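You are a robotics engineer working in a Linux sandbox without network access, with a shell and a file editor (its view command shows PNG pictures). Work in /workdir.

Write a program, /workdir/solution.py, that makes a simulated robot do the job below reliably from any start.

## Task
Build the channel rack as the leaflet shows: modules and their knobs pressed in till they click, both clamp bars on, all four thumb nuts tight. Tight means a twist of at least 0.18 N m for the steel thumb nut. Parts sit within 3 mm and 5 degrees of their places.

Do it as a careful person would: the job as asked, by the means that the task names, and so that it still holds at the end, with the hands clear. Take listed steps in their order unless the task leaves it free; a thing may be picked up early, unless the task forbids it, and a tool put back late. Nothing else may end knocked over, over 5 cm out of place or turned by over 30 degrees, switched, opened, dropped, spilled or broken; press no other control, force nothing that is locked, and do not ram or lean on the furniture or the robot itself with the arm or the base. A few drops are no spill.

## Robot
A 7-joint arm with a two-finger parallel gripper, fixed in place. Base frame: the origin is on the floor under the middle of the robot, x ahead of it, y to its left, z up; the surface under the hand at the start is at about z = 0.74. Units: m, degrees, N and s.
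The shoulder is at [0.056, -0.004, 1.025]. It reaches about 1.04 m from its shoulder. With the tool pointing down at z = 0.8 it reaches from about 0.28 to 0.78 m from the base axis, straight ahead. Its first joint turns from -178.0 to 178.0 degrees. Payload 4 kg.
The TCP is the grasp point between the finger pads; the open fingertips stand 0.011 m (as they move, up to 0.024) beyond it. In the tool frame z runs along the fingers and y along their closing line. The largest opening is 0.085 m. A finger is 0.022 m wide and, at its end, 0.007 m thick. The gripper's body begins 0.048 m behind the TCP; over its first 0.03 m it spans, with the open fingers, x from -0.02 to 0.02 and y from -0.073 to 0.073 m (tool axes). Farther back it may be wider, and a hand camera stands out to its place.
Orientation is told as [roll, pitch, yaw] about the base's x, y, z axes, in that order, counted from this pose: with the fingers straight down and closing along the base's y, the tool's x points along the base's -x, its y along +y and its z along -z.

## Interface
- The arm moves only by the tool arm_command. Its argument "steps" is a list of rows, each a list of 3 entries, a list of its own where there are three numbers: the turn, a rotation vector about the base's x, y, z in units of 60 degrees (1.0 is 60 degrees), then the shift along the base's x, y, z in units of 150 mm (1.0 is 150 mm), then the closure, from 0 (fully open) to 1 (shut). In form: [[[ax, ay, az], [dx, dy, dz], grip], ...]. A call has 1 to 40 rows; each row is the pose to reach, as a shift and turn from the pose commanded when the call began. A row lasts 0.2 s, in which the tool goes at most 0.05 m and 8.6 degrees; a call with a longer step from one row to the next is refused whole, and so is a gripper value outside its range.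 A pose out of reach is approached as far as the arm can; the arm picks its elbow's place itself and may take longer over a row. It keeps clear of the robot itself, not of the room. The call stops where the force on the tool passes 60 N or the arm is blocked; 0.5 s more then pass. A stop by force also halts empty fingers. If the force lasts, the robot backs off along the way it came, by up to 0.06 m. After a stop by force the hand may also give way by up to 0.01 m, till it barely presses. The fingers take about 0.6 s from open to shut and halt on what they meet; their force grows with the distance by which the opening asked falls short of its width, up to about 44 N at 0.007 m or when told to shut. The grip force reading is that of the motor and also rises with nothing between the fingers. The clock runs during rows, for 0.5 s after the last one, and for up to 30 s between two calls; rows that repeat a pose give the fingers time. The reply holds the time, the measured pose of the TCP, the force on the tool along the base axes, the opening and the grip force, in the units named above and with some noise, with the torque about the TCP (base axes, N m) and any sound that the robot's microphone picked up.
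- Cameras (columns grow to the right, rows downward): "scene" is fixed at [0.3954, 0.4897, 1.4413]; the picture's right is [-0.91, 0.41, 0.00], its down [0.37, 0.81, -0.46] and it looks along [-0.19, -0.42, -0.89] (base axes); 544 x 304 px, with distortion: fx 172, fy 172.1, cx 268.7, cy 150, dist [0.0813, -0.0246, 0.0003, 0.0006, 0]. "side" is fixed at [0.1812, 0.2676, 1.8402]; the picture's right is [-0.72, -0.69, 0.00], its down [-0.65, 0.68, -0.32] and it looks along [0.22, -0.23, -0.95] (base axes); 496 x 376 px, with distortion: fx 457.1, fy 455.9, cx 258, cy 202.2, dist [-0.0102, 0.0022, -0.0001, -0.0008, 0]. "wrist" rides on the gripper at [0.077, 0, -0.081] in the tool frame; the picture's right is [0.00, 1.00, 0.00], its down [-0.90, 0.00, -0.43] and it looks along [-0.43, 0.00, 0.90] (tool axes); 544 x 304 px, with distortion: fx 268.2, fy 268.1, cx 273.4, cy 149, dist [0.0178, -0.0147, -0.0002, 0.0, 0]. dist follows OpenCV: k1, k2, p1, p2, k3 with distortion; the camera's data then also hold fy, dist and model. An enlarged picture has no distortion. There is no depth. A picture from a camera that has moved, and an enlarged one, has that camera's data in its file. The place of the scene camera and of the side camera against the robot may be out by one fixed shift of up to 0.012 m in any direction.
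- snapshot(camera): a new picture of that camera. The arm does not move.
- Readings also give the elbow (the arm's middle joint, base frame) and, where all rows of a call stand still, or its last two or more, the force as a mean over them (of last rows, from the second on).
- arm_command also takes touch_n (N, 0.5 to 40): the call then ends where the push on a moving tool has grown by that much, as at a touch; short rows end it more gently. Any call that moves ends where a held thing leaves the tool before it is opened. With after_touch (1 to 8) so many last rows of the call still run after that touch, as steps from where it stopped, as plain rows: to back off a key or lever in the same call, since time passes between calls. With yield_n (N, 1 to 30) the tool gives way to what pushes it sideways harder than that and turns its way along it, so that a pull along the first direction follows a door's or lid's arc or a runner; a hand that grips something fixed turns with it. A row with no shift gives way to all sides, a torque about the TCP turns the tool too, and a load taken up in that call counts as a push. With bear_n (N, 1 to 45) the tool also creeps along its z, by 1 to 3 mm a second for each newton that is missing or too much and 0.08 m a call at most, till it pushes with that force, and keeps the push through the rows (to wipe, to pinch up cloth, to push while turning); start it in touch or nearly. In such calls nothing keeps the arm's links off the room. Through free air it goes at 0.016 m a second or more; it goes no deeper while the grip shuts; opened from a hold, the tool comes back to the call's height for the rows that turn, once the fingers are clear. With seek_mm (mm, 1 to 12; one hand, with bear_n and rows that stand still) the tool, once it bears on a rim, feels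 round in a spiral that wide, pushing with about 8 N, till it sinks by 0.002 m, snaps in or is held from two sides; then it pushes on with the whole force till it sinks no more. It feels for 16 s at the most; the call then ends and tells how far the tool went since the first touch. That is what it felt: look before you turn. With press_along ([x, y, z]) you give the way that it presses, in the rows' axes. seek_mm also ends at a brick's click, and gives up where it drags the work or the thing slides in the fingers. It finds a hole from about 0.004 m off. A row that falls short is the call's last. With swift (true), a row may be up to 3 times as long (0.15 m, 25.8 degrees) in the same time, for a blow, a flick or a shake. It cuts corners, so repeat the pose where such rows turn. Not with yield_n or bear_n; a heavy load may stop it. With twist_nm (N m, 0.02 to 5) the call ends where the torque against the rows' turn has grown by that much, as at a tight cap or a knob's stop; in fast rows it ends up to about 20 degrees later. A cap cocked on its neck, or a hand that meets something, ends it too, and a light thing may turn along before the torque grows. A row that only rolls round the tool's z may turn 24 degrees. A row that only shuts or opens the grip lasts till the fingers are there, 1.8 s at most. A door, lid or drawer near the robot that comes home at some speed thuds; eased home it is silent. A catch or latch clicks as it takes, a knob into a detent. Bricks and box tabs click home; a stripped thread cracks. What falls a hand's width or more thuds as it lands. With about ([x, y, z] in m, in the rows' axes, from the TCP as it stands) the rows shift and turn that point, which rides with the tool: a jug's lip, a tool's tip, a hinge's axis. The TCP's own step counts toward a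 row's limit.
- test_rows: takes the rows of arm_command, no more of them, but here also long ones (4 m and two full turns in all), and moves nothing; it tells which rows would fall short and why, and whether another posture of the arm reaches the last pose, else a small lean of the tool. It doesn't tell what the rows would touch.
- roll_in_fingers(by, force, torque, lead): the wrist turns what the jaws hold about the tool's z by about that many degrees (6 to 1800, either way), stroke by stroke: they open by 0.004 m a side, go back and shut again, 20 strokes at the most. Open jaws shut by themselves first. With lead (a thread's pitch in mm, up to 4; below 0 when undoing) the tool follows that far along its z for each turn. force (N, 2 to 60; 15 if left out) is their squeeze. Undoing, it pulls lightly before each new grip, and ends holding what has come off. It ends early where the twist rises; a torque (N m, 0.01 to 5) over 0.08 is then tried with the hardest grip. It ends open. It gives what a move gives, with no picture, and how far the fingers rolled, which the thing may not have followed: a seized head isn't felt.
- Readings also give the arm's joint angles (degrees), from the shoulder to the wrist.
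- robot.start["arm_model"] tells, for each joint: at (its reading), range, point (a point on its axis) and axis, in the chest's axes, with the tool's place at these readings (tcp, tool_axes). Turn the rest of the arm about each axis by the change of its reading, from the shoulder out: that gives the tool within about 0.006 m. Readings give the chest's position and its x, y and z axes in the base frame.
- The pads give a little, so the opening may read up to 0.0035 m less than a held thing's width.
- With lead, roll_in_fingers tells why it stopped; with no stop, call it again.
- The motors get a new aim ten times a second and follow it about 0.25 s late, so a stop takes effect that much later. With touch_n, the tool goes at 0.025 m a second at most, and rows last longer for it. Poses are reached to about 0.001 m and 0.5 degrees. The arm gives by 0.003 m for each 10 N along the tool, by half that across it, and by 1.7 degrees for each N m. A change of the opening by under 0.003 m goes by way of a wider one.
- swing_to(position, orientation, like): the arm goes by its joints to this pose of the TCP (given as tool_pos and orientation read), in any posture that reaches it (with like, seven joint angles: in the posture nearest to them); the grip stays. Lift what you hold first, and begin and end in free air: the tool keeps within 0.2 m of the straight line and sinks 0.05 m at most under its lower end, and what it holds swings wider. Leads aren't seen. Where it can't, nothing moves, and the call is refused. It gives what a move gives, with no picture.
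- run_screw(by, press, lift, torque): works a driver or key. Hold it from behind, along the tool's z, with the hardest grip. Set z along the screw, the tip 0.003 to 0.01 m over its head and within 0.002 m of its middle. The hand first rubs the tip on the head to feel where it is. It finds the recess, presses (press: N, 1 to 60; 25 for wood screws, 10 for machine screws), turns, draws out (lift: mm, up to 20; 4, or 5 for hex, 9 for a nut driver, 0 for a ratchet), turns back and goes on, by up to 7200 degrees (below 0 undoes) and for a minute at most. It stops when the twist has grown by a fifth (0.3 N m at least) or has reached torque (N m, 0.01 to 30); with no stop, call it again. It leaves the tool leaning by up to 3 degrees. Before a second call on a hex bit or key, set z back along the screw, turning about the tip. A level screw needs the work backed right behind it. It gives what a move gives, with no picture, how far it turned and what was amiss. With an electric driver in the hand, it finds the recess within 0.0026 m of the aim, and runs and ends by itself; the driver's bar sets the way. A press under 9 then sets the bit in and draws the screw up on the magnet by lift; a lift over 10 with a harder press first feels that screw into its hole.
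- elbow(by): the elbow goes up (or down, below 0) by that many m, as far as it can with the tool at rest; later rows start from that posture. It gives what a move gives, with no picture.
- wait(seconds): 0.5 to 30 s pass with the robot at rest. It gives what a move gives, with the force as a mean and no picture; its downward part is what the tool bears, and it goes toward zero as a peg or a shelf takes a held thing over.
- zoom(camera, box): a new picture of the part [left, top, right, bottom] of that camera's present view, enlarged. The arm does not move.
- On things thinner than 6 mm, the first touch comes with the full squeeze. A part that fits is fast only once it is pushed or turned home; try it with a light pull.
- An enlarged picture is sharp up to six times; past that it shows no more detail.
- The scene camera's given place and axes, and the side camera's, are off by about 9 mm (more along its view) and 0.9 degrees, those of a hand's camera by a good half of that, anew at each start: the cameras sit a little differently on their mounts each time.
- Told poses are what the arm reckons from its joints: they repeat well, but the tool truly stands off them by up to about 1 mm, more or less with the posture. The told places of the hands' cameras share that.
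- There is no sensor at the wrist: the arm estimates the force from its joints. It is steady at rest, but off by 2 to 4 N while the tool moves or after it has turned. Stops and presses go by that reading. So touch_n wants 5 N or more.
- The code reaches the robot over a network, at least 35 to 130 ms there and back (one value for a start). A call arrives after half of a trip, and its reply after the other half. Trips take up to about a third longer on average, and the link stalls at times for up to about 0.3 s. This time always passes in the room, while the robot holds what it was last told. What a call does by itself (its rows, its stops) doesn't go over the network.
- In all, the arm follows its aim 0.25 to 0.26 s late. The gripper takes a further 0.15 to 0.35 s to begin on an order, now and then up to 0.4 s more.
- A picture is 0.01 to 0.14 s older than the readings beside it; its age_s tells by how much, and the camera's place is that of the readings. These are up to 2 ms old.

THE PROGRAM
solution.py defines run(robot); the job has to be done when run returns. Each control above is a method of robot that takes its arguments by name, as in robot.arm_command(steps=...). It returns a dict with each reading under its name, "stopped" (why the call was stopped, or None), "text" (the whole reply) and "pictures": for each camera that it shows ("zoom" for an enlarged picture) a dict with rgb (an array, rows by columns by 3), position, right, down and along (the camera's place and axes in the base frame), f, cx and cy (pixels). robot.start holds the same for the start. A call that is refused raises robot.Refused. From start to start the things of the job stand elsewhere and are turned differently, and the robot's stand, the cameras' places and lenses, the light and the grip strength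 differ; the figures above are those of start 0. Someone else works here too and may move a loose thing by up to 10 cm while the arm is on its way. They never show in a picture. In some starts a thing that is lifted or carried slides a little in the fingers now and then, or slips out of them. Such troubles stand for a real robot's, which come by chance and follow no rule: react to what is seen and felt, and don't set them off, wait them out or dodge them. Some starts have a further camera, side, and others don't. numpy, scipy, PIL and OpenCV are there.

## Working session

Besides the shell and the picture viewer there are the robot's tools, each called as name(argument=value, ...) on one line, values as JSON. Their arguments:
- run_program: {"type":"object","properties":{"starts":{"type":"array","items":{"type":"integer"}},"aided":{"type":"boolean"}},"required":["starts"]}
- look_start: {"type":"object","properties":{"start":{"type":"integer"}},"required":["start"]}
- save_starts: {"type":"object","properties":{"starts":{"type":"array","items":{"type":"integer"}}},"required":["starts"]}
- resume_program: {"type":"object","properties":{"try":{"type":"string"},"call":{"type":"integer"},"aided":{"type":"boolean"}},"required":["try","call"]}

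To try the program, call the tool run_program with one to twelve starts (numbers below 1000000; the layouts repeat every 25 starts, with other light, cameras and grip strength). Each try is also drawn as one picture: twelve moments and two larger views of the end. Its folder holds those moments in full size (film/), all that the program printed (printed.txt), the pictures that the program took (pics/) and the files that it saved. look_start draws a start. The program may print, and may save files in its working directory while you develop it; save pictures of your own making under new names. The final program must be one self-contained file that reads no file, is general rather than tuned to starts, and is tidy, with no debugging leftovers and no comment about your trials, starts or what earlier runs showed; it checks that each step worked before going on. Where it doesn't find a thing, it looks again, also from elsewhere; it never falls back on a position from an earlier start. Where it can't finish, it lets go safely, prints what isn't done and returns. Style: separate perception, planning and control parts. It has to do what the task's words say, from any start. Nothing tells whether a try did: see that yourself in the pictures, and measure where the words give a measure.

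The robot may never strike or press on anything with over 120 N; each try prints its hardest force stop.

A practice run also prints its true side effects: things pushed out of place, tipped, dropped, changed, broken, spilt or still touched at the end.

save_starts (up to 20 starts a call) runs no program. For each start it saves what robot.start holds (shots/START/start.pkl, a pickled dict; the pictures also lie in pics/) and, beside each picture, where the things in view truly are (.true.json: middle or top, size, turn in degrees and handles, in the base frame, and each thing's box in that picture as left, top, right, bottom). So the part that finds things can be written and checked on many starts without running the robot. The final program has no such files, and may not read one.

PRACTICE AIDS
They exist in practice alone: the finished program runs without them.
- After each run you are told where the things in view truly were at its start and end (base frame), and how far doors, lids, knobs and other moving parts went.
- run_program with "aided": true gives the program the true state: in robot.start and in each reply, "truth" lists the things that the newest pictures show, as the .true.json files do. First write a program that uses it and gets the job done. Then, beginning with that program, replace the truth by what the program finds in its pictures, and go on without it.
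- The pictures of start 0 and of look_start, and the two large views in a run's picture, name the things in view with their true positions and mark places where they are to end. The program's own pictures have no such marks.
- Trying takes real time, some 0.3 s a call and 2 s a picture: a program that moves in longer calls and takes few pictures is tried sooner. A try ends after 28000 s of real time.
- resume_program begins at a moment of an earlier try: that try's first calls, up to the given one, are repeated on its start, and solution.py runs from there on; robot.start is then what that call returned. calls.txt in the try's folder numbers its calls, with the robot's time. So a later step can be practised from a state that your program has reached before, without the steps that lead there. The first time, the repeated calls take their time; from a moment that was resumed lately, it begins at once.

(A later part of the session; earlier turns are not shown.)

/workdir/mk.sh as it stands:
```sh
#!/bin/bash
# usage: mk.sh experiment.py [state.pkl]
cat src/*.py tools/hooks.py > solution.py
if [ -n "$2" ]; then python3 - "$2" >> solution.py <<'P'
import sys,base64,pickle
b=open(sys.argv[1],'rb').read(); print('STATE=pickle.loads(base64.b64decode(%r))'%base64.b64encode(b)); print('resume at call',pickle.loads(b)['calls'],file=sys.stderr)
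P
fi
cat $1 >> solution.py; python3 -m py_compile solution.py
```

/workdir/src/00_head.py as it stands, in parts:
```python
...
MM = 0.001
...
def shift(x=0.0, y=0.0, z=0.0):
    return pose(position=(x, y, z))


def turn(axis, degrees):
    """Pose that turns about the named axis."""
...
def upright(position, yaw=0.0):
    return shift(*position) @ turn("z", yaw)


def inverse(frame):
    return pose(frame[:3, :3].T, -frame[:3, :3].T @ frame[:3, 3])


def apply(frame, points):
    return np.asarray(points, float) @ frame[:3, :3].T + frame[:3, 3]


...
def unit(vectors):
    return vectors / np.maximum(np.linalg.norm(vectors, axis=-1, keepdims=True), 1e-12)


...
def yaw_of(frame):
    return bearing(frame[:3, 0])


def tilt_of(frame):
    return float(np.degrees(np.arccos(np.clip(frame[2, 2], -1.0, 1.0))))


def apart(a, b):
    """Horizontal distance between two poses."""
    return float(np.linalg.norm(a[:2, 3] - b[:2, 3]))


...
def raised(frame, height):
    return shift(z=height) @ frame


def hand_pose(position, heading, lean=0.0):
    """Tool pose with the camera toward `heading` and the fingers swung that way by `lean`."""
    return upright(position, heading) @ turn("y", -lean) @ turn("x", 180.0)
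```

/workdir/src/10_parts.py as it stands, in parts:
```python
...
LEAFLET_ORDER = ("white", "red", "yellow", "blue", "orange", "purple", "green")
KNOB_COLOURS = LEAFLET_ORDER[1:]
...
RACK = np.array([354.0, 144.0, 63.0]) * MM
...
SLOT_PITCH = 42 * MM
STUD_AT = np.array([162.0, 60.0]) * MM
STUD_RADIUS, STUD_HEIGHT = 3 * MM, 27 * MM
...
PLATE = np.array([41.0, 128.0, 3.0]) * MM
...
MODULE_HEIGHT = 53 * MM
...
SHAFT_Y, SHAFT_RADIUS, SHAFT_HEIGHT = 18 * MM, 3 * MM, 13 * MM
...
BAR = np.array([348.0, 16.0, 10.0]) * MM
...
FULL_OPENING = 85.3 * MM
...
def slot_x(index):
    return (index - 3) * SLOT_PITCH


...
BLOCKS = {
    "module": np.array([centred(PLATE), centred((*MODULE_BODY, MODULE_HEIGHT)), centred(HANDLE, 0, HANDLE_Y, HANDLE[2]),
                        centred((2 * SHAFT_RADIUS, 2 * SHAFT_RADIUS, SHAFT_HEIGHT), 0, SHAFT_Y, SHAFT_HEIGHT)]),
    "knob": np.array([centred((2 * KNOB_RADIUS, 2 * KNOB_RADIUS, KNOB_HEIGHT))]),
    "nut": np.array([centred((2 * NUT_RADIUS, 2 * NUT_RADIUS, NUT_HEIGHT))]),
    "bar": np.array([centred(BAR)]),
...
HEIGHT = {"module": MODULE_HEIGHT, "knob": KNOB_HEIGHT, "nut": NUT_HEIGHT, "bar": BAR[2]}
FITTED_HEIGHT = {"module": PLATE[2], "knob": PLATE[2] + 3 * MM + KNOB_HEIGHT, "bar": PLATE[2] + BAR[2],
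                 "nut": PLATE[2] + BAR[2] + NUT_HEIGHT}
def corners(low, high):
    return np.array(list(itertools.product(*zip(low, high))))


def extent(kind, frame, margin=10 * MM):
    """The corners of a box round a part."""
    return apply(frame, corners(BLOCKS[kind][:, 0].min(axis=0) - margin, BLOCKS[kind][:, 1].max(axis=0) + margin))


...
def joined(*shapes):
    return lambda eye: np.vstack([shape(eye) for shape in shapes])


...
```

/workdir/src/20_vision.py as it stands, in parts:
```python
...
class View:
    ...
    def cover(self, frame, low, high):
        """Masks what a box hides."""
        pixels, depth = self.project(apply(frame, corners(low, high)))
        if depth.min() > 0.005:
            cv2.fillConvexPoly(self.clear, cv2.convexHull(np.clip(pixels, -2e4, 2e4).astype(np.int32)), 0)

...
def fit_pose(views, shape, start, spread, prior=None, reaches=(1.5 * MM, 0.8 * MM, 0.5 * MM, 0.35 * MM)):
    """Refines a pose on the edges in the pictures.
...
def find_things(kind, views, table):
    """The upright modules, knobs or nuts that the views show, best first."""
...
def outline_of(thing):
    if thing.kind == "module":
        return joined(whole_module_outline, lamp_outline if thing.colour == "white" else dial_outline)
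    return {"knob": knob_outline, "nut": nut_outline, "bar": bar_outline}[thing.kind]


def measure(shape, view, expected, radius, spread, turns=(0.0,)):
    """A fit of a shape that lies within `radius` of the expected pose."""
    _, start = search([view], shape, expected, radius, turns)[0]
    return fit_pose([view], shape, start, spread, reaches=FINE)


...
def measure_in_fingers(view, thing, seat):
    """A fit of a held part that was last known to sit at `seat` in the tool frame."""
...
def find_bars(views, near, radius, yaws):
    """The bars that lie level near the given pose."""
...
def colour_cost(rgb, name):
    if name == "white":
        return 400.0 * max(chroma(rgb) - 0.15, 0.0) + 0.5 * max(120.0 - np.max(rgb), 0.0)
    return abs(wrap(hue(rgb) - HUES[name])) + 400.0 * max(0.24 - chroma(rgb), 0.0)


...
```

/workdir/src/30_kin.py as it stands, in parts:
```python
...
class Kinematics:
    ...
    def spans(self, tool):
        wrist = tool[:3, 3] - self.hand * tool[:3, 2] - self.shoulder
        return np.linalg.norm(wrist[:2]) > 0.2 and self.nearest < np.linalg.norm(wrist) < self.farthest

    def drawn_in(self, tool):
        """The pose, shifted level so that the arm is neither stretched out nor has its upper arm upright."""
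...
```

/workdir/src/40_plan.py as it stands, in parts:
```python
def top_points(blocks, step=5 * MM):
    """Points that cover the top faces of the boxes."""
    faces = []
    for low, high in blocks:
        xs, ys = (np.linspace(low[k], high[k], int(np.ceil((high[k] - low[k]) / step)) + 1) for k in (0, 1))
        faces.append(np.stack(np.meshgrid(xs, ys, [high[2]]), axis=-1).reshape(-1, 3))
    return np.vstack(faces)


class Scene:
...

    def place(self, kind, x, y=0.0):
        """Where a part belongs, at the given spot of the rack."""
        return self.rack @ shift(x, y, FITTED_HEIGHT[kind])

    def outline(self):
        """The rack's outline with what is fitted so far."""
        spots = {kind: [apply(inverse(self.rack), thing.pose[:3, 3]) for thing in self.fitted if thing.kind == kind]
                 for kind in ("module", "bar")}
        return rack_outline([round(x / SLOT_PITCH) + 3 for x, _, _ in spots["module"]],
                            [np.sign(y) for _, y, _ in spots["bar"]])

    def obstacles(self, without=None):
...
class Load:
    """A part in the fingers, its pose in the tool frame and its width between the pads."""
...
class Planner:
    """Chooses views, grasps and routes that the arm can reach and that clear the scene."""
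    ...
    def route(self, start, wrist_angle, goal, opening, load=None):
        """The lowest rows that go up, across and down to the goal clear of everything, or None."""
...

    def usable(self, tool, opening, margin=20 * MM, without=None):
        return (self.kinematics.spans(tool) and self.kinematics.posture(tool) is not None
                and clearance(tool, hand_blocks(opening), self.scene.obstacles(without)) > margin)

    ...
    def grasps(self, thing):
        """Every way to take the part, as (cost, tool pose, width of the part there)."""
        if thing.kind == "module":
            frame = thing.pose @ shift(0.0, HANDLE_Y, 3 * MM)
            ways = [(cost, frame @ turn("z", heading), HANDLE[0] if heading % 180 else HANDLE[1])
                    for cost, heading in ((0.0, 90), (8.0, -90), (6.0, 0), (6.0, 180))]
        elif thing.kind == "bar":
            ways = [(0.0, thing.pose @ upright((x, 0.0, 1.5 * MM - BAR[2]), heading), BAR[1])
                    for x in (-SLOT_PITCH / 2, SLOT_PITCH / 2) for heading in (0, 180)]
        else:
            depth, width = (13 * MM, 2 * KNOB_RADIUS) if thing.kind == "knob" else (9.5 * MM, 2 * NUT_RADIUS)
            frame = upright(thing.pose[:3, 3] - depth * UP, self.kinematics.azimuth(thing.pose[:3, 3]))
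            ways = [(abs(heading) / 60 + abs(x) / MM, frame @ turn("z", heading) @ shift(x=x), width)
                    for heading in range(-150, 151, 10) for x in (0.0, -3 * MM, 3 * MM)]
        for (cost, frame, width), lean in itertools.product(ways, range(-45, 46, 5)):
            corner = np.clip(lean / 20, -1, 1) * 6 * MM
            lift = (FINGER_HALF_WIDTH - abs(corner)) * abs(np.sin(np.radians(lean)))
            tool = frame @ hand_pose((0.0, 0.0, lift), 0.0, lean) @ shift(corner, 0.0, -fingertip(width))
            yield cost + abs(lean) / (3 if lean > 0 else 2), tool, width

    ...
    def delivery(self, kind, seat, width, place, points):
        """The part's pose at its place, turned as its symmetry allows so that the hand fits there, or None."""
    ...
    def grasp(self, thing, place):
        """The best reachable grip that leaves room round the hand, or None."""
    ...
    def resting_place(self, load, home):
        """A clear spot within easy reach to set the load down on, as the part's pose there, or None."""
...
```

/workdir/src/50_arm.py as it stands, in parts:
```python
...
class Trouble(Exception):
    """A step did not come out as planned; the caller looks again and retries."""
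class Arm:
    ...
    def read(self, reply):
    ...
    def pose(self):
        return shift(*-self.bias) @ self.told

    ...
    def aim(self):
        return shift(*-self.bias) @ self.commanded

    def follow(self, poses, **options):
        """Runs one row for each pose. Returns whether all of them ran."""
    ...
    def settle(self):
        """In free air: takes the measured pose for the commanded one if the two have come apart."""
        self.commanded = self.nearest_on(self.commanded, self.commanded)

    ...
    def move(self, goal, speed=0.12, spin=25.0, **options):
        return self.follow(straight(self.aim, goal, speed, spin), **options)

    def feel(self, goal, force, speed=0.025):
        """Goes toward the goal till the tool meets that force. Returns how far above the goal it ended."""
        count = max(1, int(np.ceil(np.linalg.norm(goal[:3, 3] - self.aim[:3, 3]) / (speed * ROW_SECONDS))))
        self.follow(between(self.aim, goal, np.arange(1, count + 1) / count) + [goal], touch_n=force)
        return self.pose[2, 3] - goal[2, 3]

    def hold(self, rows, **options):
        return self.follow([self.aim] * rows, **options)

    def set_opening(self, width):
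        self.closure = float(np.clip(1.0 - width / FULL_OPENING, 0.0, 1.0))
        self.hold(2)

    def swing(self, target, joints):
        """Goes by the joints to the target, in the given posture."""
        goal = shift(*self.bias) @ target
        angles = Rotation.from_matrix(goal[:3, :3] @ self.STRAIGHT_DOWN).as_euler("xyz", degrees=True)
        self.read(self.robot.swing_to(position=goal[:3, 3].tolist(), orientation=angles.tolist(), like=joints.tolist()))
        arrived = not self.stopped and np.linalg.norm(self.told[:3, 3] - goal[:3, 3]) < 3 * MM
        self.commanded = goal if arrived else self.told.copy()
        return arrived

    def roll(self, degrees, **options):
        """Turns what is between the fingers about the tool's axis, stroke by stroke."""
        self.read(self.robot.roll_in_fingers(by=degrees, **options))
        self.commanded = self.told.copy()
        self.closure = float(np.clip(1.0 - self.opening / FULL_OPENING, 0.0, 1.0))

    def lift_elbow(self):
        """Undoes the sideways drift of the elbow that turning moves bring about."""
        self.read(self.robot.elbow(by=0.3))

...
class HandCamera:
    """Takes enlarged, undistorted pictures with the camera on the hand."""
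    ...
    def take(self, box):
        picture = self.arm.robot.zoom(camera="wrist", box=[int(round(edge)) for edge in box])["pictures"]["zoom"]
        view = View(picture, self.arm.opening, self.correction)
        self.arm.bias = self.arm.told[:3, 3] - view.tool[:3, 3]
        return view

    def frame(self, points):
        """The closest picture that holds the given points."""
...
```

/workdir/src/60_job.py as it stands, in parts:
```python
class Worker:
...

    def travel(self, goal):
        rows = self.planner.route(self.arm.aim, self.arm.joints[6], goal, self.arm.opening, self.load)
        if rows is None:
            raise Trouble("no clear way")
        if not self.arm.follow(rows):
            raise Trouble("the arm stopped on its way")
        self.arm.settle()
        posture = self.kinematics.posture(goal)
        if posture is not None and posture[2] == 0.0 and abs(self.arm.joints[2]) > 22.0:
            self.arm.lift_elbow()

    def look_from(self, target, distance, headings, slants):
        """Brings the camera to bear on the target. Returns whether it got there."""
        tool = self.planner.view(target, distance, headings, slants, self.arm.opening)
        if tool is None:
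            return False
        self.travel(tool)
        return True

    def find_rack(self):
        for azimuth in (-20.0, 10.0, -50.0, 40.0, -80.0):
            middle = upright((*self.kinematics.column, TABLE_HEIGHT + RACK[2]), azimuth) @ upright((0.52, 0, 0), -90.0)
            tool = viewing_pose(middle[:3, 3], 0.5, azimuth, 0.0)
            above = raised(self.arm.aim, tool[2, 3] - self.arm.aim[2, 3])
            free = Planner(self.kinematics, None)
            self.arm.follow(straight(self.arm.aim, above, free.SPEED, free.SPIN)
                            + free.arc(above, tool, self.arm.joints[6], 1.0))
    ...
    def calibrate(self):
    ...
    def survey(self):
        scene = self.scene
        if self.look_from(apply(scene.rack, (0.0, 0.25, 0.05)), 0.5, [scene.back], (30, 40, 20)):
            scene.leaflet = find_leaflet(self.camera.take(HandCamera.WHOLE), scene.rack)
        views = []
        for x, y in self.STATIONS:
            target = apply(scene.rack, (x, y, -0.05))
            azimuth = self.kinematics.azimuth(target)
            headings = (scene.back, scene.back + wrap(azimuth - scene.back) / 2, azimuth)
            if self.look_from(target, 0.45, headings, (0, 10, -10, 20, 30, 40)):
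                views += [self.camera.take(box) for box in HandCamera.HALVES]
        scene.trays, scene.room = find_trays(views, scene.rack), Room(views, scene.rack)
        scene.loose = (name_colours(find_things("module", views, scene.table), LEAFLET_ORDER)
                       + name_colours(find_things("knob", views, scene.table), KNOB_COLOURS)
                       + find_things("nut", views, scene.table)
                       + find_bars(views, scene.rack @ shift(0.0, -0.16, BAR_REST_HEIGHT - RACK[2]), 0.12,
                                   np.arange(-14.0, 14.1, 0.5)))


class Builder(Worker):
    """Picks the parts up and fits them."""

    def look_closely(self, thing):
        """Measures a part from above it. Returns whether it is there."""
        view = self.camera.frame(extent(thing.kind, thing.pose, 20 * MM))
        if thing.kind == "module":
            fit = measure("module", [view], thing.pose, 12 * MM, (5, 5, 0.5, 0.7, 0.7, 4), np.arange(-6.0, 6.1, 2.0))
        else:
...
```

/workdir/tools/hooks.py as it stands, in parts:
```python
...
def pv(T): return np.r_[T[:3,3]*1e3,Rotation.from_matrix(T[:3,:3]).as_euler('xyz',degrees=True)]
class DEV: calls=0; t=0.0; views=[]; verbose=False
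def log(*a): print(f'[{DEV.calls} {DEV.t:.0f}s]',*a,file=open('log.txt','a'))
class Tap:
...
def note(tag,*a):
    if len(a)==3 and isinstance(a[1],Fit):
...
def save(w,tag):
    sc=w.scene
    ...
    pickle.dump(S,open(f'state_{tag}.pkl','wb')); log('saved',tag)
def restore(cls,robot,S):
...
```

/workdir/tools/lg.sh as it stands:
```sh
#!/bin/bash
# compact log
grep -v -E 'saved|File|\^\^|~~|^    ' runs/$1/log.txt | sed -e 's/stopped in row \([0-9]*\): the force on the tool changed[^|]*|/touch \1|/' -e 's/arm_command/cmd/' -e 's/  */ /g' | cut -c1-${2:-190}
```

```bash
cd /workdir; python3 - <<'E'
s=open('src/30_kin.py').read()
s=s.replace('''        return np.linalg.norm(wrist[:2]) > 0.2 and self.nearest < np.linalg.norm(wrist) < self.farthest
''','''        outward = tool[:2, 3] - self.column
        return (wrist[:2] @ unit(outward) > 0.18 and np.linalg.norm(outward) > 0.17
                and self.nearest < np.linalg.norm(wrist) < self.farthest)
''')
open('src/30_kin.py','w').write(s)

s=open('src/40_plan.py').read()
s=s.replace('''def top_points(''','''@dataclass(frozen=True)
class Step:
    """One part that the leaflet names, and its spot on the rack."""
    kind: str
    x: float
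    y: float
    colour: str = ""
    where: str = ""

    def __str__(self):
        return f"{self.colour or self.where} {self.kind}"


SIDES = {"back": 1, "front": -1, "left": -1, "right": 1}
STEPS = ([Step("module", slot_x(i), 0.0, colour) for i, colour in enumerate(LEAFLET_ORDER)]
         + [Step("knob", slot_x(LEAFLET_ORDER.index(colour)), SHAFT_Y, colour) for colour in KNOB_COLOURS]
         + [Step("bar", 0.0, SIDES[side] * STUD_AT[1], where=side) for side in ("back", "front")]
         + [Step("nut", SIDES[end] * STUD_AT[0], SIDES[side] * STUD_AT[1], where=f"{side} {end}")
            for side, end in (("back", "left"), ("front", "right"), ("back", "right"), ("front", "left"))])


def top_points(''',1)
s=s.replace('''    def place(self, kind, x, y=0.0):
        """Where a part belongs, at the given spot of the rack."""
        return self.rack @ shift(x, y, FITTED_HEIGHT[kind])
''','''    def place(self, step):
        """Where a step's part belongs."""
        return self.rack @ shift(step.x, step.y, FITTED_HEIGHT[step.kind])
''')
s=s.replace('''            ways = [(0.0, thing.pose @ upright((x, 0.0, 1.5 * MM - BAR[2]), heading), BAR[1])
                    for x in (-SLOT_PITCH / 2, SLOT_PITCH / 2) for heading in (0, 180)]''','''            ways = [(abs(x) / (4 * MM), thing.pose @ upright((x, 0.0, 1.5 * MM - BAR[2]), heading), BAR[1])
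                    for x in (0.0, -SLOT_PITCH / 2, SLOT_PITCH / 2) for heading in (0, 180)]''')
s=s.replace('''    def usable(self''','''    def recess(self, tool):
        """A high pose over the same side of the table, at which the arm is at ease."""
        azimuth = np.clip(self.kinematics.azimuth(tool[:3, 3]), -120.0, 120.0)
        return upright((*self.kinematics.column, 0.0), azimuth) @ hand_pose((0.42, 0.0, self.scene.table + 0.36), 0.0)

    def usable(self''')
open('src/40_plan.py','w').write(s)

s=open('src/50_arm.py').read()
s=s.replace('''    def set_opening(self''','''    def seek(self, radius, force):
        """Bears down and feels round for a hole, then lets the push go."""
        self.hold(2, bear_n=force, seek_mm=radius / MM, press_along=[0.0, 0.0, -1.0])
        self.move(self.pose)

    def set_opening(self''')
s=s.replace('''        self.read(self.robot.swing_to(position=goal[:3, 3].tolist(), orientation=angles.tolist(), like=joints.tolist()))
''','''        try:
            self.read(self.robot.swing_to(position=goal[:3, 3].tolist(), orientation=angles.tolist(),
                                          like=joints.tolist()))
        except self.robot.Refused:
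            return False
''')
open('src/50_arm.py','w').write(s)

s=open('src/60_job.py').read()
a=s.index('    def travel(self'); b=s.index('    def look_from(')
s=s[:a]+'''    def travel(self, goal):
        """Goes to the goal clear of everything. If the arm runs into its own limits, it unwinds and goes on."""
        arm = self.arm
        for _ in range(2):
            rows = self.planner.route(arm.aim, arm.joints[6], goal, arm.opening, self.load)
            if rows is not None and arm.follow(rows):
                arm.settle()
                posture = self.kinematics.posture(goal)
                if posture is not None and posture[2] == 0.0 and abs(arm.joints[2]) > 22.0:
                    arm.lift_elbow()
                return
            if rows is not None and arm.stopped:
                raise Trouble("the arm stopped on its way")
            self.unwind(goal)
        raise Trouble("the arm can't get there")

    def unwind(self, goal):
        """Rises clear of the table and takes the arm's plainest posture on the goal's side."""
        note("UNWIND", self.arm.joints)
        arm, recess = self.arm, self.planner.recess(goal)
        height = max(self.scene.table + 0.24 - arm.aim[2, 3], 0.0)
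        arm.move(self.kinematics.drawn_in(raised(arm.aim, height)))
        if not arm.swing(recess, self.kinematics.posture(recess)):
            arm.lift_elbow()

'''+s[b:]
s=s.replace('(0, 10, -10, 20, 30, 40)):\n                views +=','(0, 10, -10, 20, -20, 30, -30, 40)):\n                views +=')
a=s.index('class Builder(')
s=s[:a]+'''class Handler(Worker):
    """Picks parts up, carries them and sets them down."""

    LOOSE = {"module": ((5, 5, 0.5, 0.7, 0.7, 4), np.arange(-6.0, 6.1, 2.0)), "knob": ((5, 5, 0.3, 0.01, 0.01, 0.01), (0.0,)),
             "nut": ((5, 5, 0.3, 0.01, 0.01, 0.01), (0.0,)), "bar": ((0.01, 5, 0.3, 0.01, 0.01, 1), (-1.0, 0.0, 1.0))}

    def look_closely(self, thing):
        """Measures a part from above it. Returns whether it is there."""
        view = self.camera.frame(extent(thing.kind, thing.pose, 20 * MM))
        radius = (0.0, 3 * MM) if thing.kind == "bar" else 12 * MM
        fit = measure(outline_of(thing), view, thing.pose, radius, *self.LOOSE[thing.kind])
        note("close look", thing, fit, thing.pose)
        if fit.support < 0.6:
            return False
        level = tilt_of(fit.pose) < 3.0
        thing.pose = upright(fit.pose[:3, 3], yaw_of(fit.pose)) if level else fit.pose
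        return True

    def measure_bar(self, thing):
        """Measures a bar against the rack, in one picture that shows both its holes and the studs."""
        scene = self.scene
        if not self.look_from((thing.pose[:3, 3] + scene.rack[:3, 3]) / 2, 0.27, [scene.back], (0, 10, -10, -20, 20, -30)):
            raise Trouble("no view of the bar")
        view = self.camera.frame(np.vstack([extent("bar", thing.pose, 25 * MM), apply(scene.rack, corners(-RACK / 2, RACK / 2))]))
        bar = measure(bar_outline, view, thing.pose, 10 * MM, (5, 5, 1, 0.01, 0.2, 2), np.arange(-2.0, 2.1, 0.5))
        rack = self.fit_rack(view)
        note("bar look", thing, bar, thing.pose)
        note("bar rack", None, rack, scene.rack)
        if bar.support < 0.7:
            raise Trouble("it is not where it was seen")
        seen = scene.rack @ inverse(rack.pose) @ bar.pose
        thing.pose = upright((*seen[:2, 3], thing.pose[2, 3]), yaw_of(seen))

    def pick(self, thing, place):
        """Takes the part between the fingers and lifts it. Returns the grip."""
        arm = self.arm
        if thing.kind == "bar":
            self.measure_bar(thing)
        for _ in range(3):
            grip, before = self.planner.grasp(thing, place), thing.pose
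            if grip is None:
                raise Trouble("no way to grasp it")
            arm.closure = 1.0 - (grip.width + 14 * MM) / FULL_OPENING
            self.travel(raised(grip.tool, Planner.HOVER))
            if not self.look_closely(thing):
                raise Trouble("it is not where it was seen")
            if apart(before, thing.pose) < 5 * MM:
                break
        tool = thing.pose @ inverse(before) @ grip.tool
        arm.move(raised(tool, 26 * MM))
        if arm.feel(tool, 7.0) > 3 * MM:
            raise Trouble("the fingers met something")
        arm.set_opening(0.0)
        if not -4 * MM < arm.opening - grip.width < 2 * MM:
            raise Trouble("the fingers missed it")
        self.load = Load(thing, inverse(arm.pose) @ thing.pose, grip.width)
        note("gripped", thing, pv(self.load.seat), arm.opening, tilt_of(tool @ turn("x", 180)))
        if not arm.move(raised(arm.aim, 25 * MM), speed=0.06):
            raise Trouble("it did not come along")
        return grip

    def check_load(self):
        """Measures how the part sits in the fingers. Returns how far any corner of it has shifted."""
        load = self.load
        view = self.camera.frame(extent(load.thing.kind, self.arm.pose @ load.seat, 14 * MM))
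        fit = measure_in_fingers(view, load.thing, load.seat)
        note("in hand", load.thing, fit, view.tool @ load.seat)
        if fit.support < 0.6:
            raise Trouble("it is not seen in the fingers")
        before, load.seat = load.seat, inverse(view.tool) @ fit.pose
        return np.linalg.norm(extent(load.thing.kind, before) - extent(load.thing.kind, load.seat), axis=1).max()

    def mask(self, view, without=None):
        """Masks what the load and the fitted parts hide in a view."""
        if self.load:
            for low, high in BLOCKS[self.load.thing.kind]:
                view.cover(view.tool @ self.load.seat, low - 1.5 * MM, high + 1.5 * MM)
        for thing in self.scene.fitted:
            for low, high in BLOCKS[thing.kind][2:] if thing.kind == "module" else BLOCKS[thing.kind]:
                view.cover(thing.pose, low - MM, high + MM)
        return view

    def fit_rack(self, view):
        return fit_pose([self.mask(view)], self.scene.outline(), self.scene.rack, (2, 2, 0.5, 0.2, 0.2, 0.5))

    def let_go(self):
        """Opens the fingers a little and draws them straight up."""
        load, self.load = self.load, None
        load.thing.pose = self.arm.pose @ load.seat
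        self.arm.set_opening(load.width + 9 * MM)
        self.arm.move(raised(self.arm.aim, Planner.HOVER))

    def set_down(self, home):
        """Stands the load on a free spot, from where it can be taken with a better grip."""
        place = self.planner.resting_place(self.load, home)
        if place is None:
            raise Trouble("no free spot")
        self.travel(raised(place, 25 * MM) @ inverse(self.load.seat))
        self.check_load()
        self.arm.move(raised(place, 8 * MM) @ inverse(self.load.seat), speed=0.05)
        self.arm.feel(raised(place, -10 * MM) @ inverse(self.load.seat), 6.0, speed=0.012)
        thing = self.load.thing
        self.let_go()
        thing.pose = upright(thing.pose[:3, 3], yaw_of(thing.pose))
        note("set down", thing, pv(thing.pose))

    def refind(self, thing):
        scene = self.scene
        azimuth = self.kinematics.azimuth(thing.pose[:3, 3])
        self.arm.closure = 0.0
        spot = np.r_[thing.pose[:2, 3], scene.table + HEIGHT[thing.kind]]
        for distance, turns in ((0.3, (0, 30, -30)), (0.4, (60, -60, 0))):
            if not self.look_from(spot, distance, azimuth + np.array(turns), (0, 10, -10, 20, 30, 40)):
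                continue
            view = self.camera.take(HandCamera.WHOLE)
            others = [other for other in scene.loose + scene.fitted if other is not thing and other.kind == thing.kind]
            found = (find_bars([view], upright((*spot[:2], thing.pose[2, 3]), yaw_of(thing.pose)), 0.12, np.arange(-30, 30, 0.5))
                     if thing.kind == "bar" else find_things(thing.kind, [view], scene.table))
            found = [new for new in found if all(apart(new.pose, other.pose) > 12 * MM for other in others)
                     and (not thing.colour or colour_cost(new.rgb, thing.colour) < 25)]
            note("refind", thing, [(pv(new.pose), new.rgb) for new in found])
            if found:
                thing.pose = min(found, key=lambda new: apart(new.pose, thing.pose)).pose
                return
        raise Trouble("lost")


class Builder(Handler):
    """Fits the parts to the rack."""

    def choose(self, step):
        things = [thing for thing in self.scene.loose if (thing.kind, thing.colour) == (step.kind, step.colour)]
        return min(things, key=lambda thing: apart(thing.pose, self.scene.place(step)))

    def fetch(self, thing, step):
        while not self.pick(thing, self.scene.place(step)).direct:
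            self.set_down(self.scene.place(step))

    def approach(self, step, height):
        """Holds the load above its place and measures both. Returns the part's pose when it is home."""
        load, scene = self.load, self.scene
        for _ in range(3):
            place = self.planner.delivery(step.kind, load.seat, load.width, scene.place(step), scene.obstacles(load.thing))
            if place is None:
                raise Trouble("no room for the hand at the rack")
            self.travel(raised(place, height) @ inverse(load.seat))
            if self.check_load() < 5 * MM:
                break
        if step.kind == "knob":
            plate = scene.rack @ shift(step.x, 0.0, PLATE[2])
            view = self.mask(self.camera.frame(extent("knob", place, 25 * MM)))
            fit = measure(joined(dial_outline, plate_outline), view, plate, 3 * MM, (2, 2, 0.2, 0.1, 0.1, 0.3))
            note("dial", None, fit, plate)
            correction = fit.pose @ inverse(plate)
        else:
            fit = self.fit_rack(self.camera.take(HandCamera.WHOLE))
            note("rack", None, fit, scene.rack)
            correction = fit.pose @ inverse(scene.rack)
        if fit.support < 0.5:
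            raise Trouble("the rack is not where it was seen")
        return upright(apply(correction, place[:3, 3]), yaw_of(correction @ place))

    def lower(self, goal, force, speed=0.025):
        """Brings the load toward the goal till it meets that force. Returns how far above the goal it ended."""
        left = self.arm.feel(goal @ inverse(self.load.seat), force, speed)
        if self.arm.opening < self.load.width - 4 * MM:
            raise Trouble("it left the fingers")
        return left

    def done(self, thing, step):
        thing.pose = self.scene.place(step)
        self.scene.loose.remove(thing)
        self.scene.fitted.append(thing)

    def fit_module(self, step):
        arm, thing = self.arm, self.load.thing
        home = self.approach(step, MODULE_HEIGHT + 22 * MM)
        arm.move(raised(home, 54 * MM) @ inverse(self.load.seat), speed=0.05)
        arm.sounds = ""
        left = self.lower(raised(home, 38 * MM), 10.0)
        note("entered", left, arm.force)
        if left > 9 * MM:
            arm.seek(3 * MM, 10.0)
            note("sought", arm.pose[2, 3] - home[2, 3], arm.text)
        for y, swing in ((-0.3, 1.5), (-0.6, 3.0), (-1.5, 1.5)):
            def foot_forward(height):
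                return home @ shift(0.0, y * MM, height) @ shift(z=-17 * MM) @ turn("x", -swing) @ shift(z=17 * MM)
            self.lower(foot_forward(20 * MM), 13.0)
            left = self.lower(foot_forward(7 * MM), 11.0)
            note("inner", y, swing, left, arm.force)
            if left < 2 * MM:
                break
        left = self.lower(raised(home, -8 * MM), 15.0) - 8 * MM
        note("pressed", left, arm.sounds, arm.force)
        if "snap" not in arm.sounds:
            raise Trouble("it did not click")
        self.let_go()
        view = self.camera.frame(extent("module", home))
        note("seated", thing, measure(outline_of(thing), view, home, 2 * MM, (2, 2, 0.3, 0.2, 0.2, 1)), home)
        self.done(thing, step)

    def fit_knob(self, step):
        arm, thing = self.arm, self.load.thing
        home = self.approach(step, 40 * MM)
        arm.move(raised(home, 14 * MM) @ inverse(self.load.seat), speed=0.04)
        arm.sounds = ""
        left = self.lower(raised(home, -8 * MM), 7.0, speed=0.012) - 8 * MM
        note("entered", left, arm.sounds, arm.force)
        if "snap" not in arm.sounds:
            self.camera.frame(extent("knob", home, 25 * MM))
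            arm.seek(2.5 * MM, 14.0)
            note("sought", arm.pose[2, 3] - home[2, 3], arm.text)
        if "snap" not in arm.sounds:
            raise Trouble("it did not click")
        self.let_go()
        self.done(thing, step)

    def fit_bar(self, step):
        arm, thing = self.arm, self.load.thing
        home = self.approach(step, 55 * MM)
        arm.move(raised(home, 28 * MM) @ inverse(self.load.seat), speed=0.04)
        left = self.lower(raised(home, -6 * MM), 7.0, speed=0.012) - 6 * MM
        note("lowered", left, arm.sounds, arm.force)
        self.check_load()
        if left > 3 * MM:
            arm.seek(5 * MM, 10.0)
            left = (arm.pose @ self.load.seat)[2, 3] - home[2, 3]
            note("sought", left, arm.text)
        if left > 3 * MM:
            raise Trouble("it does not go onto the studs")
        self.let_go()
        self.done(thing, step)

    def fit_nut(self, step):
        arm, thing = self.arm, self.load.thing
        home = self.approach(step, 45 * MM)
        stud = self.scene.rack @ shift(step.x, step.y, STUD_HEIGHT)
        self.camera.frame(extent("nut", stud, 20 * MM))
        arm.move(raised(home, 18 * MM) @ inverse(self.load.seat), speed=0.04)
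        left = self.lower(home, 6.0, speed=0.012)
        note("lowered", left, arm.sounds, arm.force)
        self.camera.frame(extent("nut", stud, 20 * MM))
        for _ in range(5):
            arm.roll(1800.0, lead=1.0, torque=0.3)
            note("rolled", (arm.pose @ self.load.seat)[2, 3] - home[2, 3], arm.text)
            self.camera.frame(extent("nut", stud, 20 * MM))
'''
open('src/60_job.py','w').write(s)
E
cat > exp5.py <<'E'


def drive(w,steps):
    sc=w.scene
    for step in steps:
            th=w.choose(step)
            for k in range(4):
                try:
                    w.fetch(th,step); getattr(w,'fit_'+step.kind)(step); save(w,str(step).replace(' ','')); break
                except Trouble as e:
                    log('TROUBLE',th,e,w.arm.stopped,w.arm.opening); print(th,e)
                    if w.load:
                        if w.arm.opening>w.load.width-4*MM: raise
                        old=th.pose; th.pose=w.arm.pose@w.load.seat; log('LOST at',pv(th.pose),'from',pv(old)); w.load=None
                        w.camera.take(w.camera.WHOLE)
                        th.pose=upright((*th.pose[:2,3],old[2,3]),yaw_of(th.pose))
                    else:
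                        w.arm.set_opening(min(w.arm.opening+10*MM,FULL_OPENING))
                    w.arm.move(raised(w.arm.aim,0.04))
                    w.refind(th)
            else: raise Trouble('4 times')

def run(robot):
  try:
    w=Builder(Tap(robot)); w.find_rack(); w.calibrate(); w.survey(); sc=w.scene
    log(len(sc.loose),len(sc.trays),DEV.t); save(w,'survey')
    drive(w,STEPS[:15])
  except Exception as e:
    log(traceback.format_exc()); print(repr(e)); w.camera.take(w.camera.WHOLE); save(w,'fail')
E
./mk.sh exp5.py
```

```text
(no output)
```

run_program(starts=[0,1,18,6])

```text
start 0: the program ran to its end; ended at 285 s after 144 calls; force stops 0; side effects: mr compressor is still touched; picture: runs/020_start0/film.png
truly, at the start (base frame, m): rack case middle [0.483, -0.044, 0.785], turned -91.0 degrees; clamp bar middle [0.319, -0.05, 0.761], turned -90.0 degrees; clamp bar middle [0.369, -0.05, 0.761], turned -90.0 degrees; white power module middle [0.501, -0.333, 0.781], turned -14.0 degrees; red preamp module middle [0.378, 0.207, 0.781], turned -90.0 degrees; yellow gate module middle [0.54, 0.28, 0.781], turned -90.0 degrees; blue equaliser module middle [0.516, 0.449, 0.777], turned 88.0 degrees; orange compressor module middle [0.662, 0.207, 0.78], turned 96.0 degrees; purple delay module middle [0.617, 0.103, 0.777], turned 179.0 degrees; green output module middle [0.378, 0.332, 0.781], turned 127.0 degrees; red knob middle [0.45, -0.484, 0.753], turned -99.0 degrees; yellow knob middle [0.267, -0.332, 0.749], turned 17.0 degrees; blue knob middle [0.397, -0.551, 0.749], turned 27.0 degrees; orange knob middle [0.488, -0.556, 0.749], turned 32.0 degrees; purple knob middle [0.303, -0.541, 0.749], turned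 -107.0 degrees; green knob middle [0.686, -0.319, 0.749], turned -1.0 degrees
truly, at the end (base frame, m): rack case middle [0.483, -0.044, 0.785], turned -91.0 degrees; clamp bar middle [0.319, -0.05, 0.761], turned -90.0 degrees; clamp bar middle [0.369, -0.05, 0.761], turned -90.0 degrees; white power module middle [0.486, 0.082, 0.792], turned -91.0 degrees; red preamp module middle [0.485, 0.04, 0.792], turned -91.0 degrees; yellow gate module middle [0.484, -0.002, 0.792], turned -91.0 degrees; blue equaliser module middle [0.483, -0.044, 0.792], turned -91.0 degrees; orange compressor module middle [0.483, -0.086, 0.793], turned -91.0 degrees; purple delay module middle [0.617, 0.103, 0.777], turned 179.0 degrees; green output module middle [0.378, 0.332, 0.781], turned 127.0 degrees; red knob middle [0.45, -0.484, 0.753], turned -99.0 degrees; yellow knob middle [0.267, -0.332, 0.749], turned 17.0 degrees; blue knob middle [0.397, -0.551, 0.749], turned 27.0 degrees; orange knob middle [0.488, -0.556, 0.749], turned 32.0 degrees; purple knob middle [0.303, -0.541, 0.749], turned -107.0 degrees; green knob middle [0.686, -0.319, 0.749], turned -1.0 degrees
orange module it did not click
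Trouble('it did not click')

start 1: the program ran to its end; ended at 272 s after 130 calls; force stops 0; side effects: none; picture: runs/020_start1/film.png
truly, at the start (base frame, m): rack case middle [0.459, -0.395, 0.785], turned -138.0 degrees; clamp bar middle [0.334, -0.26, 0.761], turned -136.0 degrees; clamp bar middle [0.369, -0.296, 0.761], turned -136.0 degrees; white power module middle [0.289, -0.673, 0.781], turned -37.0 degrees; red preamp module middle [0.518, -0.099, 0.781], turned 48.0 degrees; yellow gate module middle [0.755, -0.147, 0.781], turned 61.0 degrees; blue equaliser module middle [0.657, -0.024, 0.781], turned -135.0 degrees; orange compressor module middle [0.62, -0.204, 0.781], turned 27.0 degrees; purple delay module middle [0.844, -0.046, 0.777], turned -121.0 degrees; green output module middle [0.605, -0.076, 0.781], turned -135.0 degrees; red knob middle [0.412, -0.806, 0.749], turned -141.0 degrees; yellow knob middle [0.399, -0.614, 0.749], turned 22.0 degrees; blue knob middle [0.165, -0.588, 0.753], turned 133.0 degrees; orange knob middle [0.199, -0.316, 0.749], turned -34.0 degrees; purple knob middle [0.159, -0.415, 0.753], turned 94.0 degrees; green knob middle [0.179, -0.444, 0.753], turned 110.0 degrees
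truly, at the end (base frame, m): rack case middle [0.459, -0.395, 0.785], turned -138.0 degrees; clamp bar middle [0.334, -0.26, 0.761], turned -136.0 degrees; clamp bar middle [0.369, -0.296, 0.761], turned -136.0 degrees; white power module middle [0.552, -0.31, 0.792], turned -138.0 degrees; red preamp module middle [0.521, -0.338, 0.792], turned -138.0 degrees; yellow gate module middle [0.809, -0.168, 0.785], turned 69.0 degrees; blue equaliser module middle [0.657, -0.024, 0.781], turned -135.0 degrees; orange compressor module middle [0.62, -0.204, 0.781], turned 27.0 degrees; purple delay module middle [0.844, -0.046, 0.777], turned -121.0 degrees; green output module middle [0.605, -0.076, 0.781], turned -135.0 degrees; red knob middle [0.412, -0.806, 0.749], turned -141.0 degrees; yellow knob middle [0.399, -0.614, 0.749], turned 22.0 degrees; blue knob middle [0.165, -0.588, 0.753], turned 133.0 degrees; orange knob middle [0.199, -0.316, 0.749], turned -34.0 degrees; purple knob middle [0.159, -0.415, 0.753], turned 94.0 degrees; green knob middle [0.179, -0.444, 0.753], turned 110.0 degrees
yellow module the arm stopped on its way
yellow module the fingers met something
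yellow module it is not where it was seen
yellow module the fingers met something
Trouble('4 times')

start 18: the program ran to its end; ended at 548 s after 305 calls; force stops 0; side effects: none; picture: runs/020_start18/film.png
truly, at the start (base frame, m): rack case middle [0.591, -0.008, 0.785], turned -88.0 degrees; clamp bar middle [0.424, 0.001, 0.761], turned -89.0 degrees; clamp bar middle [0.474, 0.002, 0.761], turned -89.0 degrees; white power module middle [0.758, -0.435, 0.777], turned 3.0 degrees; red preamp module middle [0.478, 0.257, 0.781], turned -90.0 degrees; yellow gate module middle [0.64, 0.273, 0.781], turned -2.0 degrees; blue equaliser module middle [0.478, 0.403, 0.781], turned -90.0 degrees; orange compressor module middle [0.614, 0.526, 0.777], turned 60.0 degrees; purple delay module middle [0.64, 0.403, 0.781], turned -90.0 degrees; green output module middle [0.478, 0.33, 0.781], turned -90.0 degrees; red knob middle [0.481, -0.476, 0.749], turned 27.0 degrees; yellow knob middle [0.368, -0.114, 0.749], turned 60.0 degrees; blue knob middle [0.752, -0.335, 0.749], turned 162.0 degrees; orange knob middle [0.617, -0.36, 0.753], turned 29.0 degrees; purple knob middle [0.564, -0.236, 0.753], turned -56.0 degrees; green knob middle [0.485, -0.226, 0.753], turned 42.0 degrees
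truly, at the end (base frame, m): rack case middle [0.591, -0.008, 0.785], turned -88.0 degrees; clamp bar middle [0.424, 0.001, 0.761], turned -89.0 degrees; clamp bar middle [0.474, 0.002, 0.761], turned -89.0 degrees; white power module middle [0.587, 0.118, 0.792], turned -88.0 degrees; red preamp module middle [0.589, 0.076, 0.792], turned -88.0 degrees; yellow gate module middle [0.59, 0.034, 0.792], turned -88.0 degrees; blue equaliser module middle [0.591, -0.008, 0.792], turned -88.0 degrees; orange compressor module middle [0.592, -0.05, 0.792], turned -88.0 degrees; purple delay module middle [0.593, -0.092, 0.792], turned -88.0 degrees; green output module middle [0.595, -0.134, 0.792], turned -88.0 degrees; red knob middle [0.606, 0.077, 0.818], turned 87.0 degrees; yellow knob middle [0.608, 0.035, 0.818], turned 81.0 degrees; blue knob middle [0.609, -0.007, 0.818], turned -170.0 degrees; orange knob middle [0.61, -0.049, 0.818], turned 63.0 degrees; purple knob middle [0.611, -0.091, 0.818], turned 30.0 degrees; green knob middle [0.613, -0.133, 0.818], turned 115.0 degrees
green knob the fingers missed it
bar no way to grasp it
bar no way to grasp it
bar no way to grasp it
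bar no way to grasp it
Trouble('4 times')

start 6: the program ran to its end; ended at 590 s after 309 calls; force stops 0; side effects: none; picture: runs/020_start6/film.png
truly, at the start (base frame, m): rack case middle [0.443, 0.105, 0.785], turned -86.0 degrees; clamp bar middle [0.269, 0.1, 0.761], turned -90.0 degrees; clamp bar middle [0.319, 0.1, 0.761], turned -90.0 degrees; white power module middle [0.322, -0.411, 0.777], turned -111.0 degrees; red preamp module middle [0.314, 0.369, 0.781], turned 49.0 degrees; yellow gate module middle [0.508, 0.441, 0.781], turned -68.0 degrees; blue equaliser module middle [0.342, 0.479, 0.781], turned 84.0 degrees; orange compressor module middle [0.5, 0.356, 0.781], turned -89.0 degrees; purple delay module middle [0.494, 0.523, 0.781], turned -90.0 degrees; green output module middle [0.34, 0.618, 0.777], turned -61.0 degrees; red knob middle [0.257, -0.188, 0.753], turned -169.0 degrees; yellow knob middle [0.297, -0.223, 0.753], turned 139.0 degrees; blue knob middle [0.575, -0.377, 0.749], turned -102.0 degrees; orange knob middle [0.387, -0.178, 0.753], turned 72.0 degrees; purple knob middle [0.394, -0.304, 0.753], turned 88.0 degrees; green knob middle [0.332, -0.316, 0.753], turned 162.0 degrees
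truly, at the end (base frame, m): rack case middle [0.443, 0.105, 0.785], turned -86.0 degrees; clamp bar middle [0.384, 0.1, 0.812], turned -86.0 degrees; clamp bar middle [0.502, 0.108, 0.812], turned -86.0 degrees; white power module middle [0.435, 0.231, 0.792], turned -86.0 degrees; red preamp module middle [0.437, 0.189, 0.792], turned -86.0 degrees; yellow gate module middle [0.44, 0.147, 0.792], turned -86.0 degrees; blue equaliser module middle [0.443, 0.105, 0.792], turned -86.0 degrees; orange compressor module middle [0.446, 0.063, 0.792], turned -86.0 degrees; purple delay module middle [0.449, 0.021, 0.792], turned -86.0 degrees; green output module middle [0.452, -0.021, 0.792], turned -86.0 degrees; red knob middle [0.455, 0.19, 0.818], turned -161.0 degrees; yellow knob middle [0.458, 0.148, 0.818], turned -174.0 degrees; blue knob middle [0.461, 0.106, 0.818], turned -63.0 degrees; orange knob middle [0.464, 0.064, 0.818], turned 106.0 degrees; purple knob middle [0.467, 0.022, 0.818], turned 133.0 degrees; green knob middle [0.47, -0.02, 0.818], turned -145.0 degrees
```

```bash
cd /workdir; tools/lg.sh 020_start6 220 | grep -v -E "cmd.*touch" | tail -22; tools/lg.sh 020_start0 200 | tail -14 | head -11; tools/lg.sh 020_start1 220| grep -A12 "gripped yellow" | head -14; tools/lg.sh 020_start18 | grep -B3 -A3 "missed"; python3 - <<'E'
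s=open('/workdir/exp5.py').read()
open('/workdir/tools/drive.py','w').write(s[:s.index('def run')])
E
cat tools/drive.py > exp7.py; cat >> exp7.py <<'E'
def run(robot):
  try:
    w=restore(Builder,Tap(robot),STATE); drive(w,STEPS[15:16])
  except Exception as e:
    log(traceback.format_exc()); print(repr(e))
E
./mk.sh exp7.py runs/020_start6/state_frontbar.pkl
```

```text
[288 539s] lowered 3.8 snap [ 0.2 -2. -2.7]
[289 539s] in hand bar d [-0.03 0.32 0.09 0. -0.78 0.06] sup 0.86 seen 0.14
[291 558s] sought 0.1 t: 557.8
tool_pos: [0.5021, 0.1089, 0.8326]
orientation: [-0.1, 0.6, 93.6]
wrist_force: [2.0, -1.4, -2.6]
moment: [0.07, 0.06, 0.41]
gripper_width: 0.0159
grasp_force: 30.0
joint angles: [24.4, 35.0, 15.3, 102.4, -11.7, 44.1, -89.7]
elbow: [0.2829, 0.095, 1.3684]
joints allow a turn about the tool's z of: [130.0, -330.0]
chest position: [0.0002, 0.0, 1.0247]
chest axes: [[1.0, 0.0, -0.0001], [0.0, 1.0, 0.0], [0.0001, 0.0, 1.0]]
[295 566s] bar look bar d [-0.64 0.73 0.62 -0. 0. -0.04] sup 0.89 seen 1.00
[295 566s] bar rack None d [-0.13 0.17 0.21 -0.08 -0.02 0. ] sup 0.90 seen 0.70
[297 571s] close look bar d [-0. -0.73 -0.1 -0. -0. 0.05] sup 0.99 seen 0.45
[300 576s] gripped bar [ 19.98 0.29 18.4 179.73 -4.8 -0.29] 15.9 4.999999999999992
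[303 580s] in hand bar d [-0.82 0.1 -0.35 0.01 0.9 -0.14] sup 0.89 seen 0.14
[304 580s] rack None d [ 0.02 -0. 0.22 0.01 -0.02 -0.16] sup 0.80 seen 0.17
[306 586s] lowered -0.2 snap [1.1 0.6 1.7]
[307 586s] in hand bar d [ 0.84 -0. -0.24 0.01 0.69 -0.06] sup 1.00 seen 0.15
[130 257s] gripped orange module [ 33.11 0.39 27.22 -179.45 0.25 90.24] 12.0 6.374492934692189
[135 273s] in hand orange module d [-0.18 -0.03 -0.63 -0.94 -0.02 0.23] sup 0.97 seen 0.61
[136 273s] rack None d [-0.39 0.72 0.52 0.04 0.17 -0.05] sup 0.91 seen 0.44
[138 277s] entered 0.3 [ 0.2 -1. -0.2]
[139 278s] cmd 5 {'touch_n': 13.0} pos [449.6 -85.5 859.9] F [-0.6, -1.0, -3.7] M [0.11, 0.07, 0.05] w 0.012 | touch 5| 
[140 280s] cmd 5 {'touch_n': 11.0} pos [449.9 -85.6 857.5] F [-1.8, 1.3, -2.7] M [-0.2, -0.31, -0.04] w 0.012 | touch 3| 
[140 280s] inner -0.3 1.5 14.9 [-1.8 1.3 -2.7]
[142 283s] inner -0.6 3.0 0.6 [-3.2 -0.9 -0.1]
[143 285s] cmd 5 {'touch_n': 15.0} pos [449.5 -85.3 835.2] F [0.9, 1.5, -0.8] M [-0.38, -0.05, -0.03] w 0.012 | touch 5| 
[143 285s] pressed 0.5 [ 0.9 1.5 -0.8]
[143 285s] TROUBLE orange module it did not click stopped in row 5: the force on the tool changed by as much as was asked; the commanded pose now lies on the row's line, as far along as the tool got 0
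[99 186s] gripped yellow module [ 36.79 -0.24 22.55 -169.8 -0.09 89.95] 12.0 10.000000000000085
[101 191s] cmd 40 {} pos [ 777. -165. 949.5] F [-0.8, 0.8, -0.9] M [-0.03, -0.15, -0.16] w 0.0 | stopped in row 11: the held thing left the tool; the commanded pose is now | heard: thud 
[101 191s] TROUBLE yellow module the arm stopped on its way stopped in row 11: the held thing left the tool; the commanded pose is now the measured one 0.0
[101 191s] LOST at [ 749.61 -147.72 920.94 0. 0.1 58.63] from [ 756.44 -147.21 795.04 0. 0. 60.75]
[105 200s] refind yellow module []
[107 202s] refind yellow module [(array([ 808.48, -167.53, 795.74, -1. , 0.11, 68.78]), array([214.56, 176.94, 90.92], dtype=float32))]
[109 211s] close look yellow module d [-0.11 -0.46 0.21 0.02 0.66 -1.42] sup 0.62 seen 0.60
[111 215s] TROUBLE yellow module the fingers met something None 0.0268
[115 226s] refind yellow module [(array([ 809.19, -168.32, 795.76, -0.81, -0.08, 69.01]), array([183.09, 151.53, 75.99], dtype=float32))]
[117 236s] close look yellow module d [ 0.57 0.88 0.66 -0.25 -0.38 1.06] sup 0.60 seen 0.60
[117 236s] TROUBLE yellow module it is not where it was seen None 0.0255
[121 247s] refind yellow module [(array([ 809.18, -168.31, 795.83, -0.89, -0.03, 69.07]), array([193.44, 159.44, 80.22], dtype=float32))]
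[123 256s] close look yellow module d [ 0.49 0.72 0.56 -0.1 -0.4 1. ] sup 0.60 seen 0.60
chest position: [-0.0001, -0.0001, 1.0249]
chest axes: [[1.0, 0.0, 0.0], [0.0, 1.0, 0.0], [0.0, 0.0, 1.0]]
[251 458s] close look green knob d [-0.16 0.32 -0.01 -0. -0. -0. ] sup 0.78 seen 1.00
[254 467s] TROUBLE green knob the fingers missed it None 0.0221
[258 477s] refind green knob [(array([ 488.75, -227.64, 758.79, 0. , -0. , -118.15]), array([170.55, 203.61, 153.2 ], dtype=float32))]
[260 482s] close look green knob d [-1.07 -2.02 0.03 -0. 0. 0. ] sup 0.86 seen 1.00
[263 487s] gripped green knob [ -2.48 -0.15 10.89 179.69 0.06 29.95] 19.2 0.0resume at call 309
```

resume_program(try="020_start6", call=309)

```text
start 6: the program ran to its end; ended at 642 s after 23 calls; force stops 0; side effects: mr case is still touched; picture: runs/021_start6/film.png
truly, at the start (base frame, m): rack case middle [0.443, 0.105, 0.785], turned -86.0 degrees; clamp bar middle [0.269, 0.1, 0.761], turned -90.0 degrees; clamp bar middle [0.319, 0.1, 0.761], turned -90.0 degrees; white power module middle [0.322, -0.411, 0.777], turned -111.0 degrees; red preamp module middle [0.314, 0.369, 0.781], turned 49.0 degrees; yellow gate module middle [0.508, 0.441, 0.781], turned -68.0 degrees; blue equaliser module middle [0.342, 0.479, 0.781], turned 84.0 degrees; orange compressor module middle [0.5, 0.356, 0.781], turned -89.0 degrees; purple delay module middle [0.494, 0.523, 0.781], turned -90.0 degrees; green output module middle [0.34, 0.618, 0.777], turned -61.0 degrees; red knob middle [0.257, -0.188, 0.753], turned -169.0 degrees; yellow knob middle [0.297, -0.223, 0.753], turned 139.0 degrees; blue knob middle [0.575, -0.377, 0.749], turned -102.0 degrees; orange knob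 middle [0.387, -0.178, 0.753], turned 72.0 degrees; purple knob middle [0.394, -0.304, 0.753], turned 88.0 degrees; green knob middle [0.332, -0.316, 0.753], turned 162.0 degrees
truly, at the end (base frame, m): rack case middle [0.443, 0.105, 0.785], turned -86.0 degrees; clamp bar middle [0.384, 0.1, 0.812], turned -86.0 degrees; clamp bar middle [0.502, 0.108, 0.812], turned -86.0 degrees; white power module middle [0.435, 0.231, 0.792], turned -86.0 degrees; red preamp module middle [0.437, 0.189, 0.792], turned -86.0 degrees; yellow gate module middle [0.44, 0.147, 0.792], turned -86.0 degrees; blue equaliser module middle [0.443, 0.105, 0.792], turned -86.0 degrees; orange compressor module middle [0.446, 0.063, 0.792], turned -86.0 degrees; purple delay module middle [0.449, 0.021, 0.792], turned -86.0 degrees; green output module middle [0.452, -0.021, 0.792], turned -86.0 degrees; red knob middle [0.455, 0.19, 0.818], turned -161.0 degrees; yellow knob middle [0.458, 0.148, 0.818], turned -174.0 degrees; blue knob middle [0.461, 0.106, 0.818], turned -63.0 degrees; orange knob middle [0.464, 0.064, 0.818], turned 106.0 degrees; purple knob middle [0.467, 0.022, 0.818], turned 133.0 degrees; green knob middle [0.47, -0.02, 0.818], turned -145.0 degrees
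```

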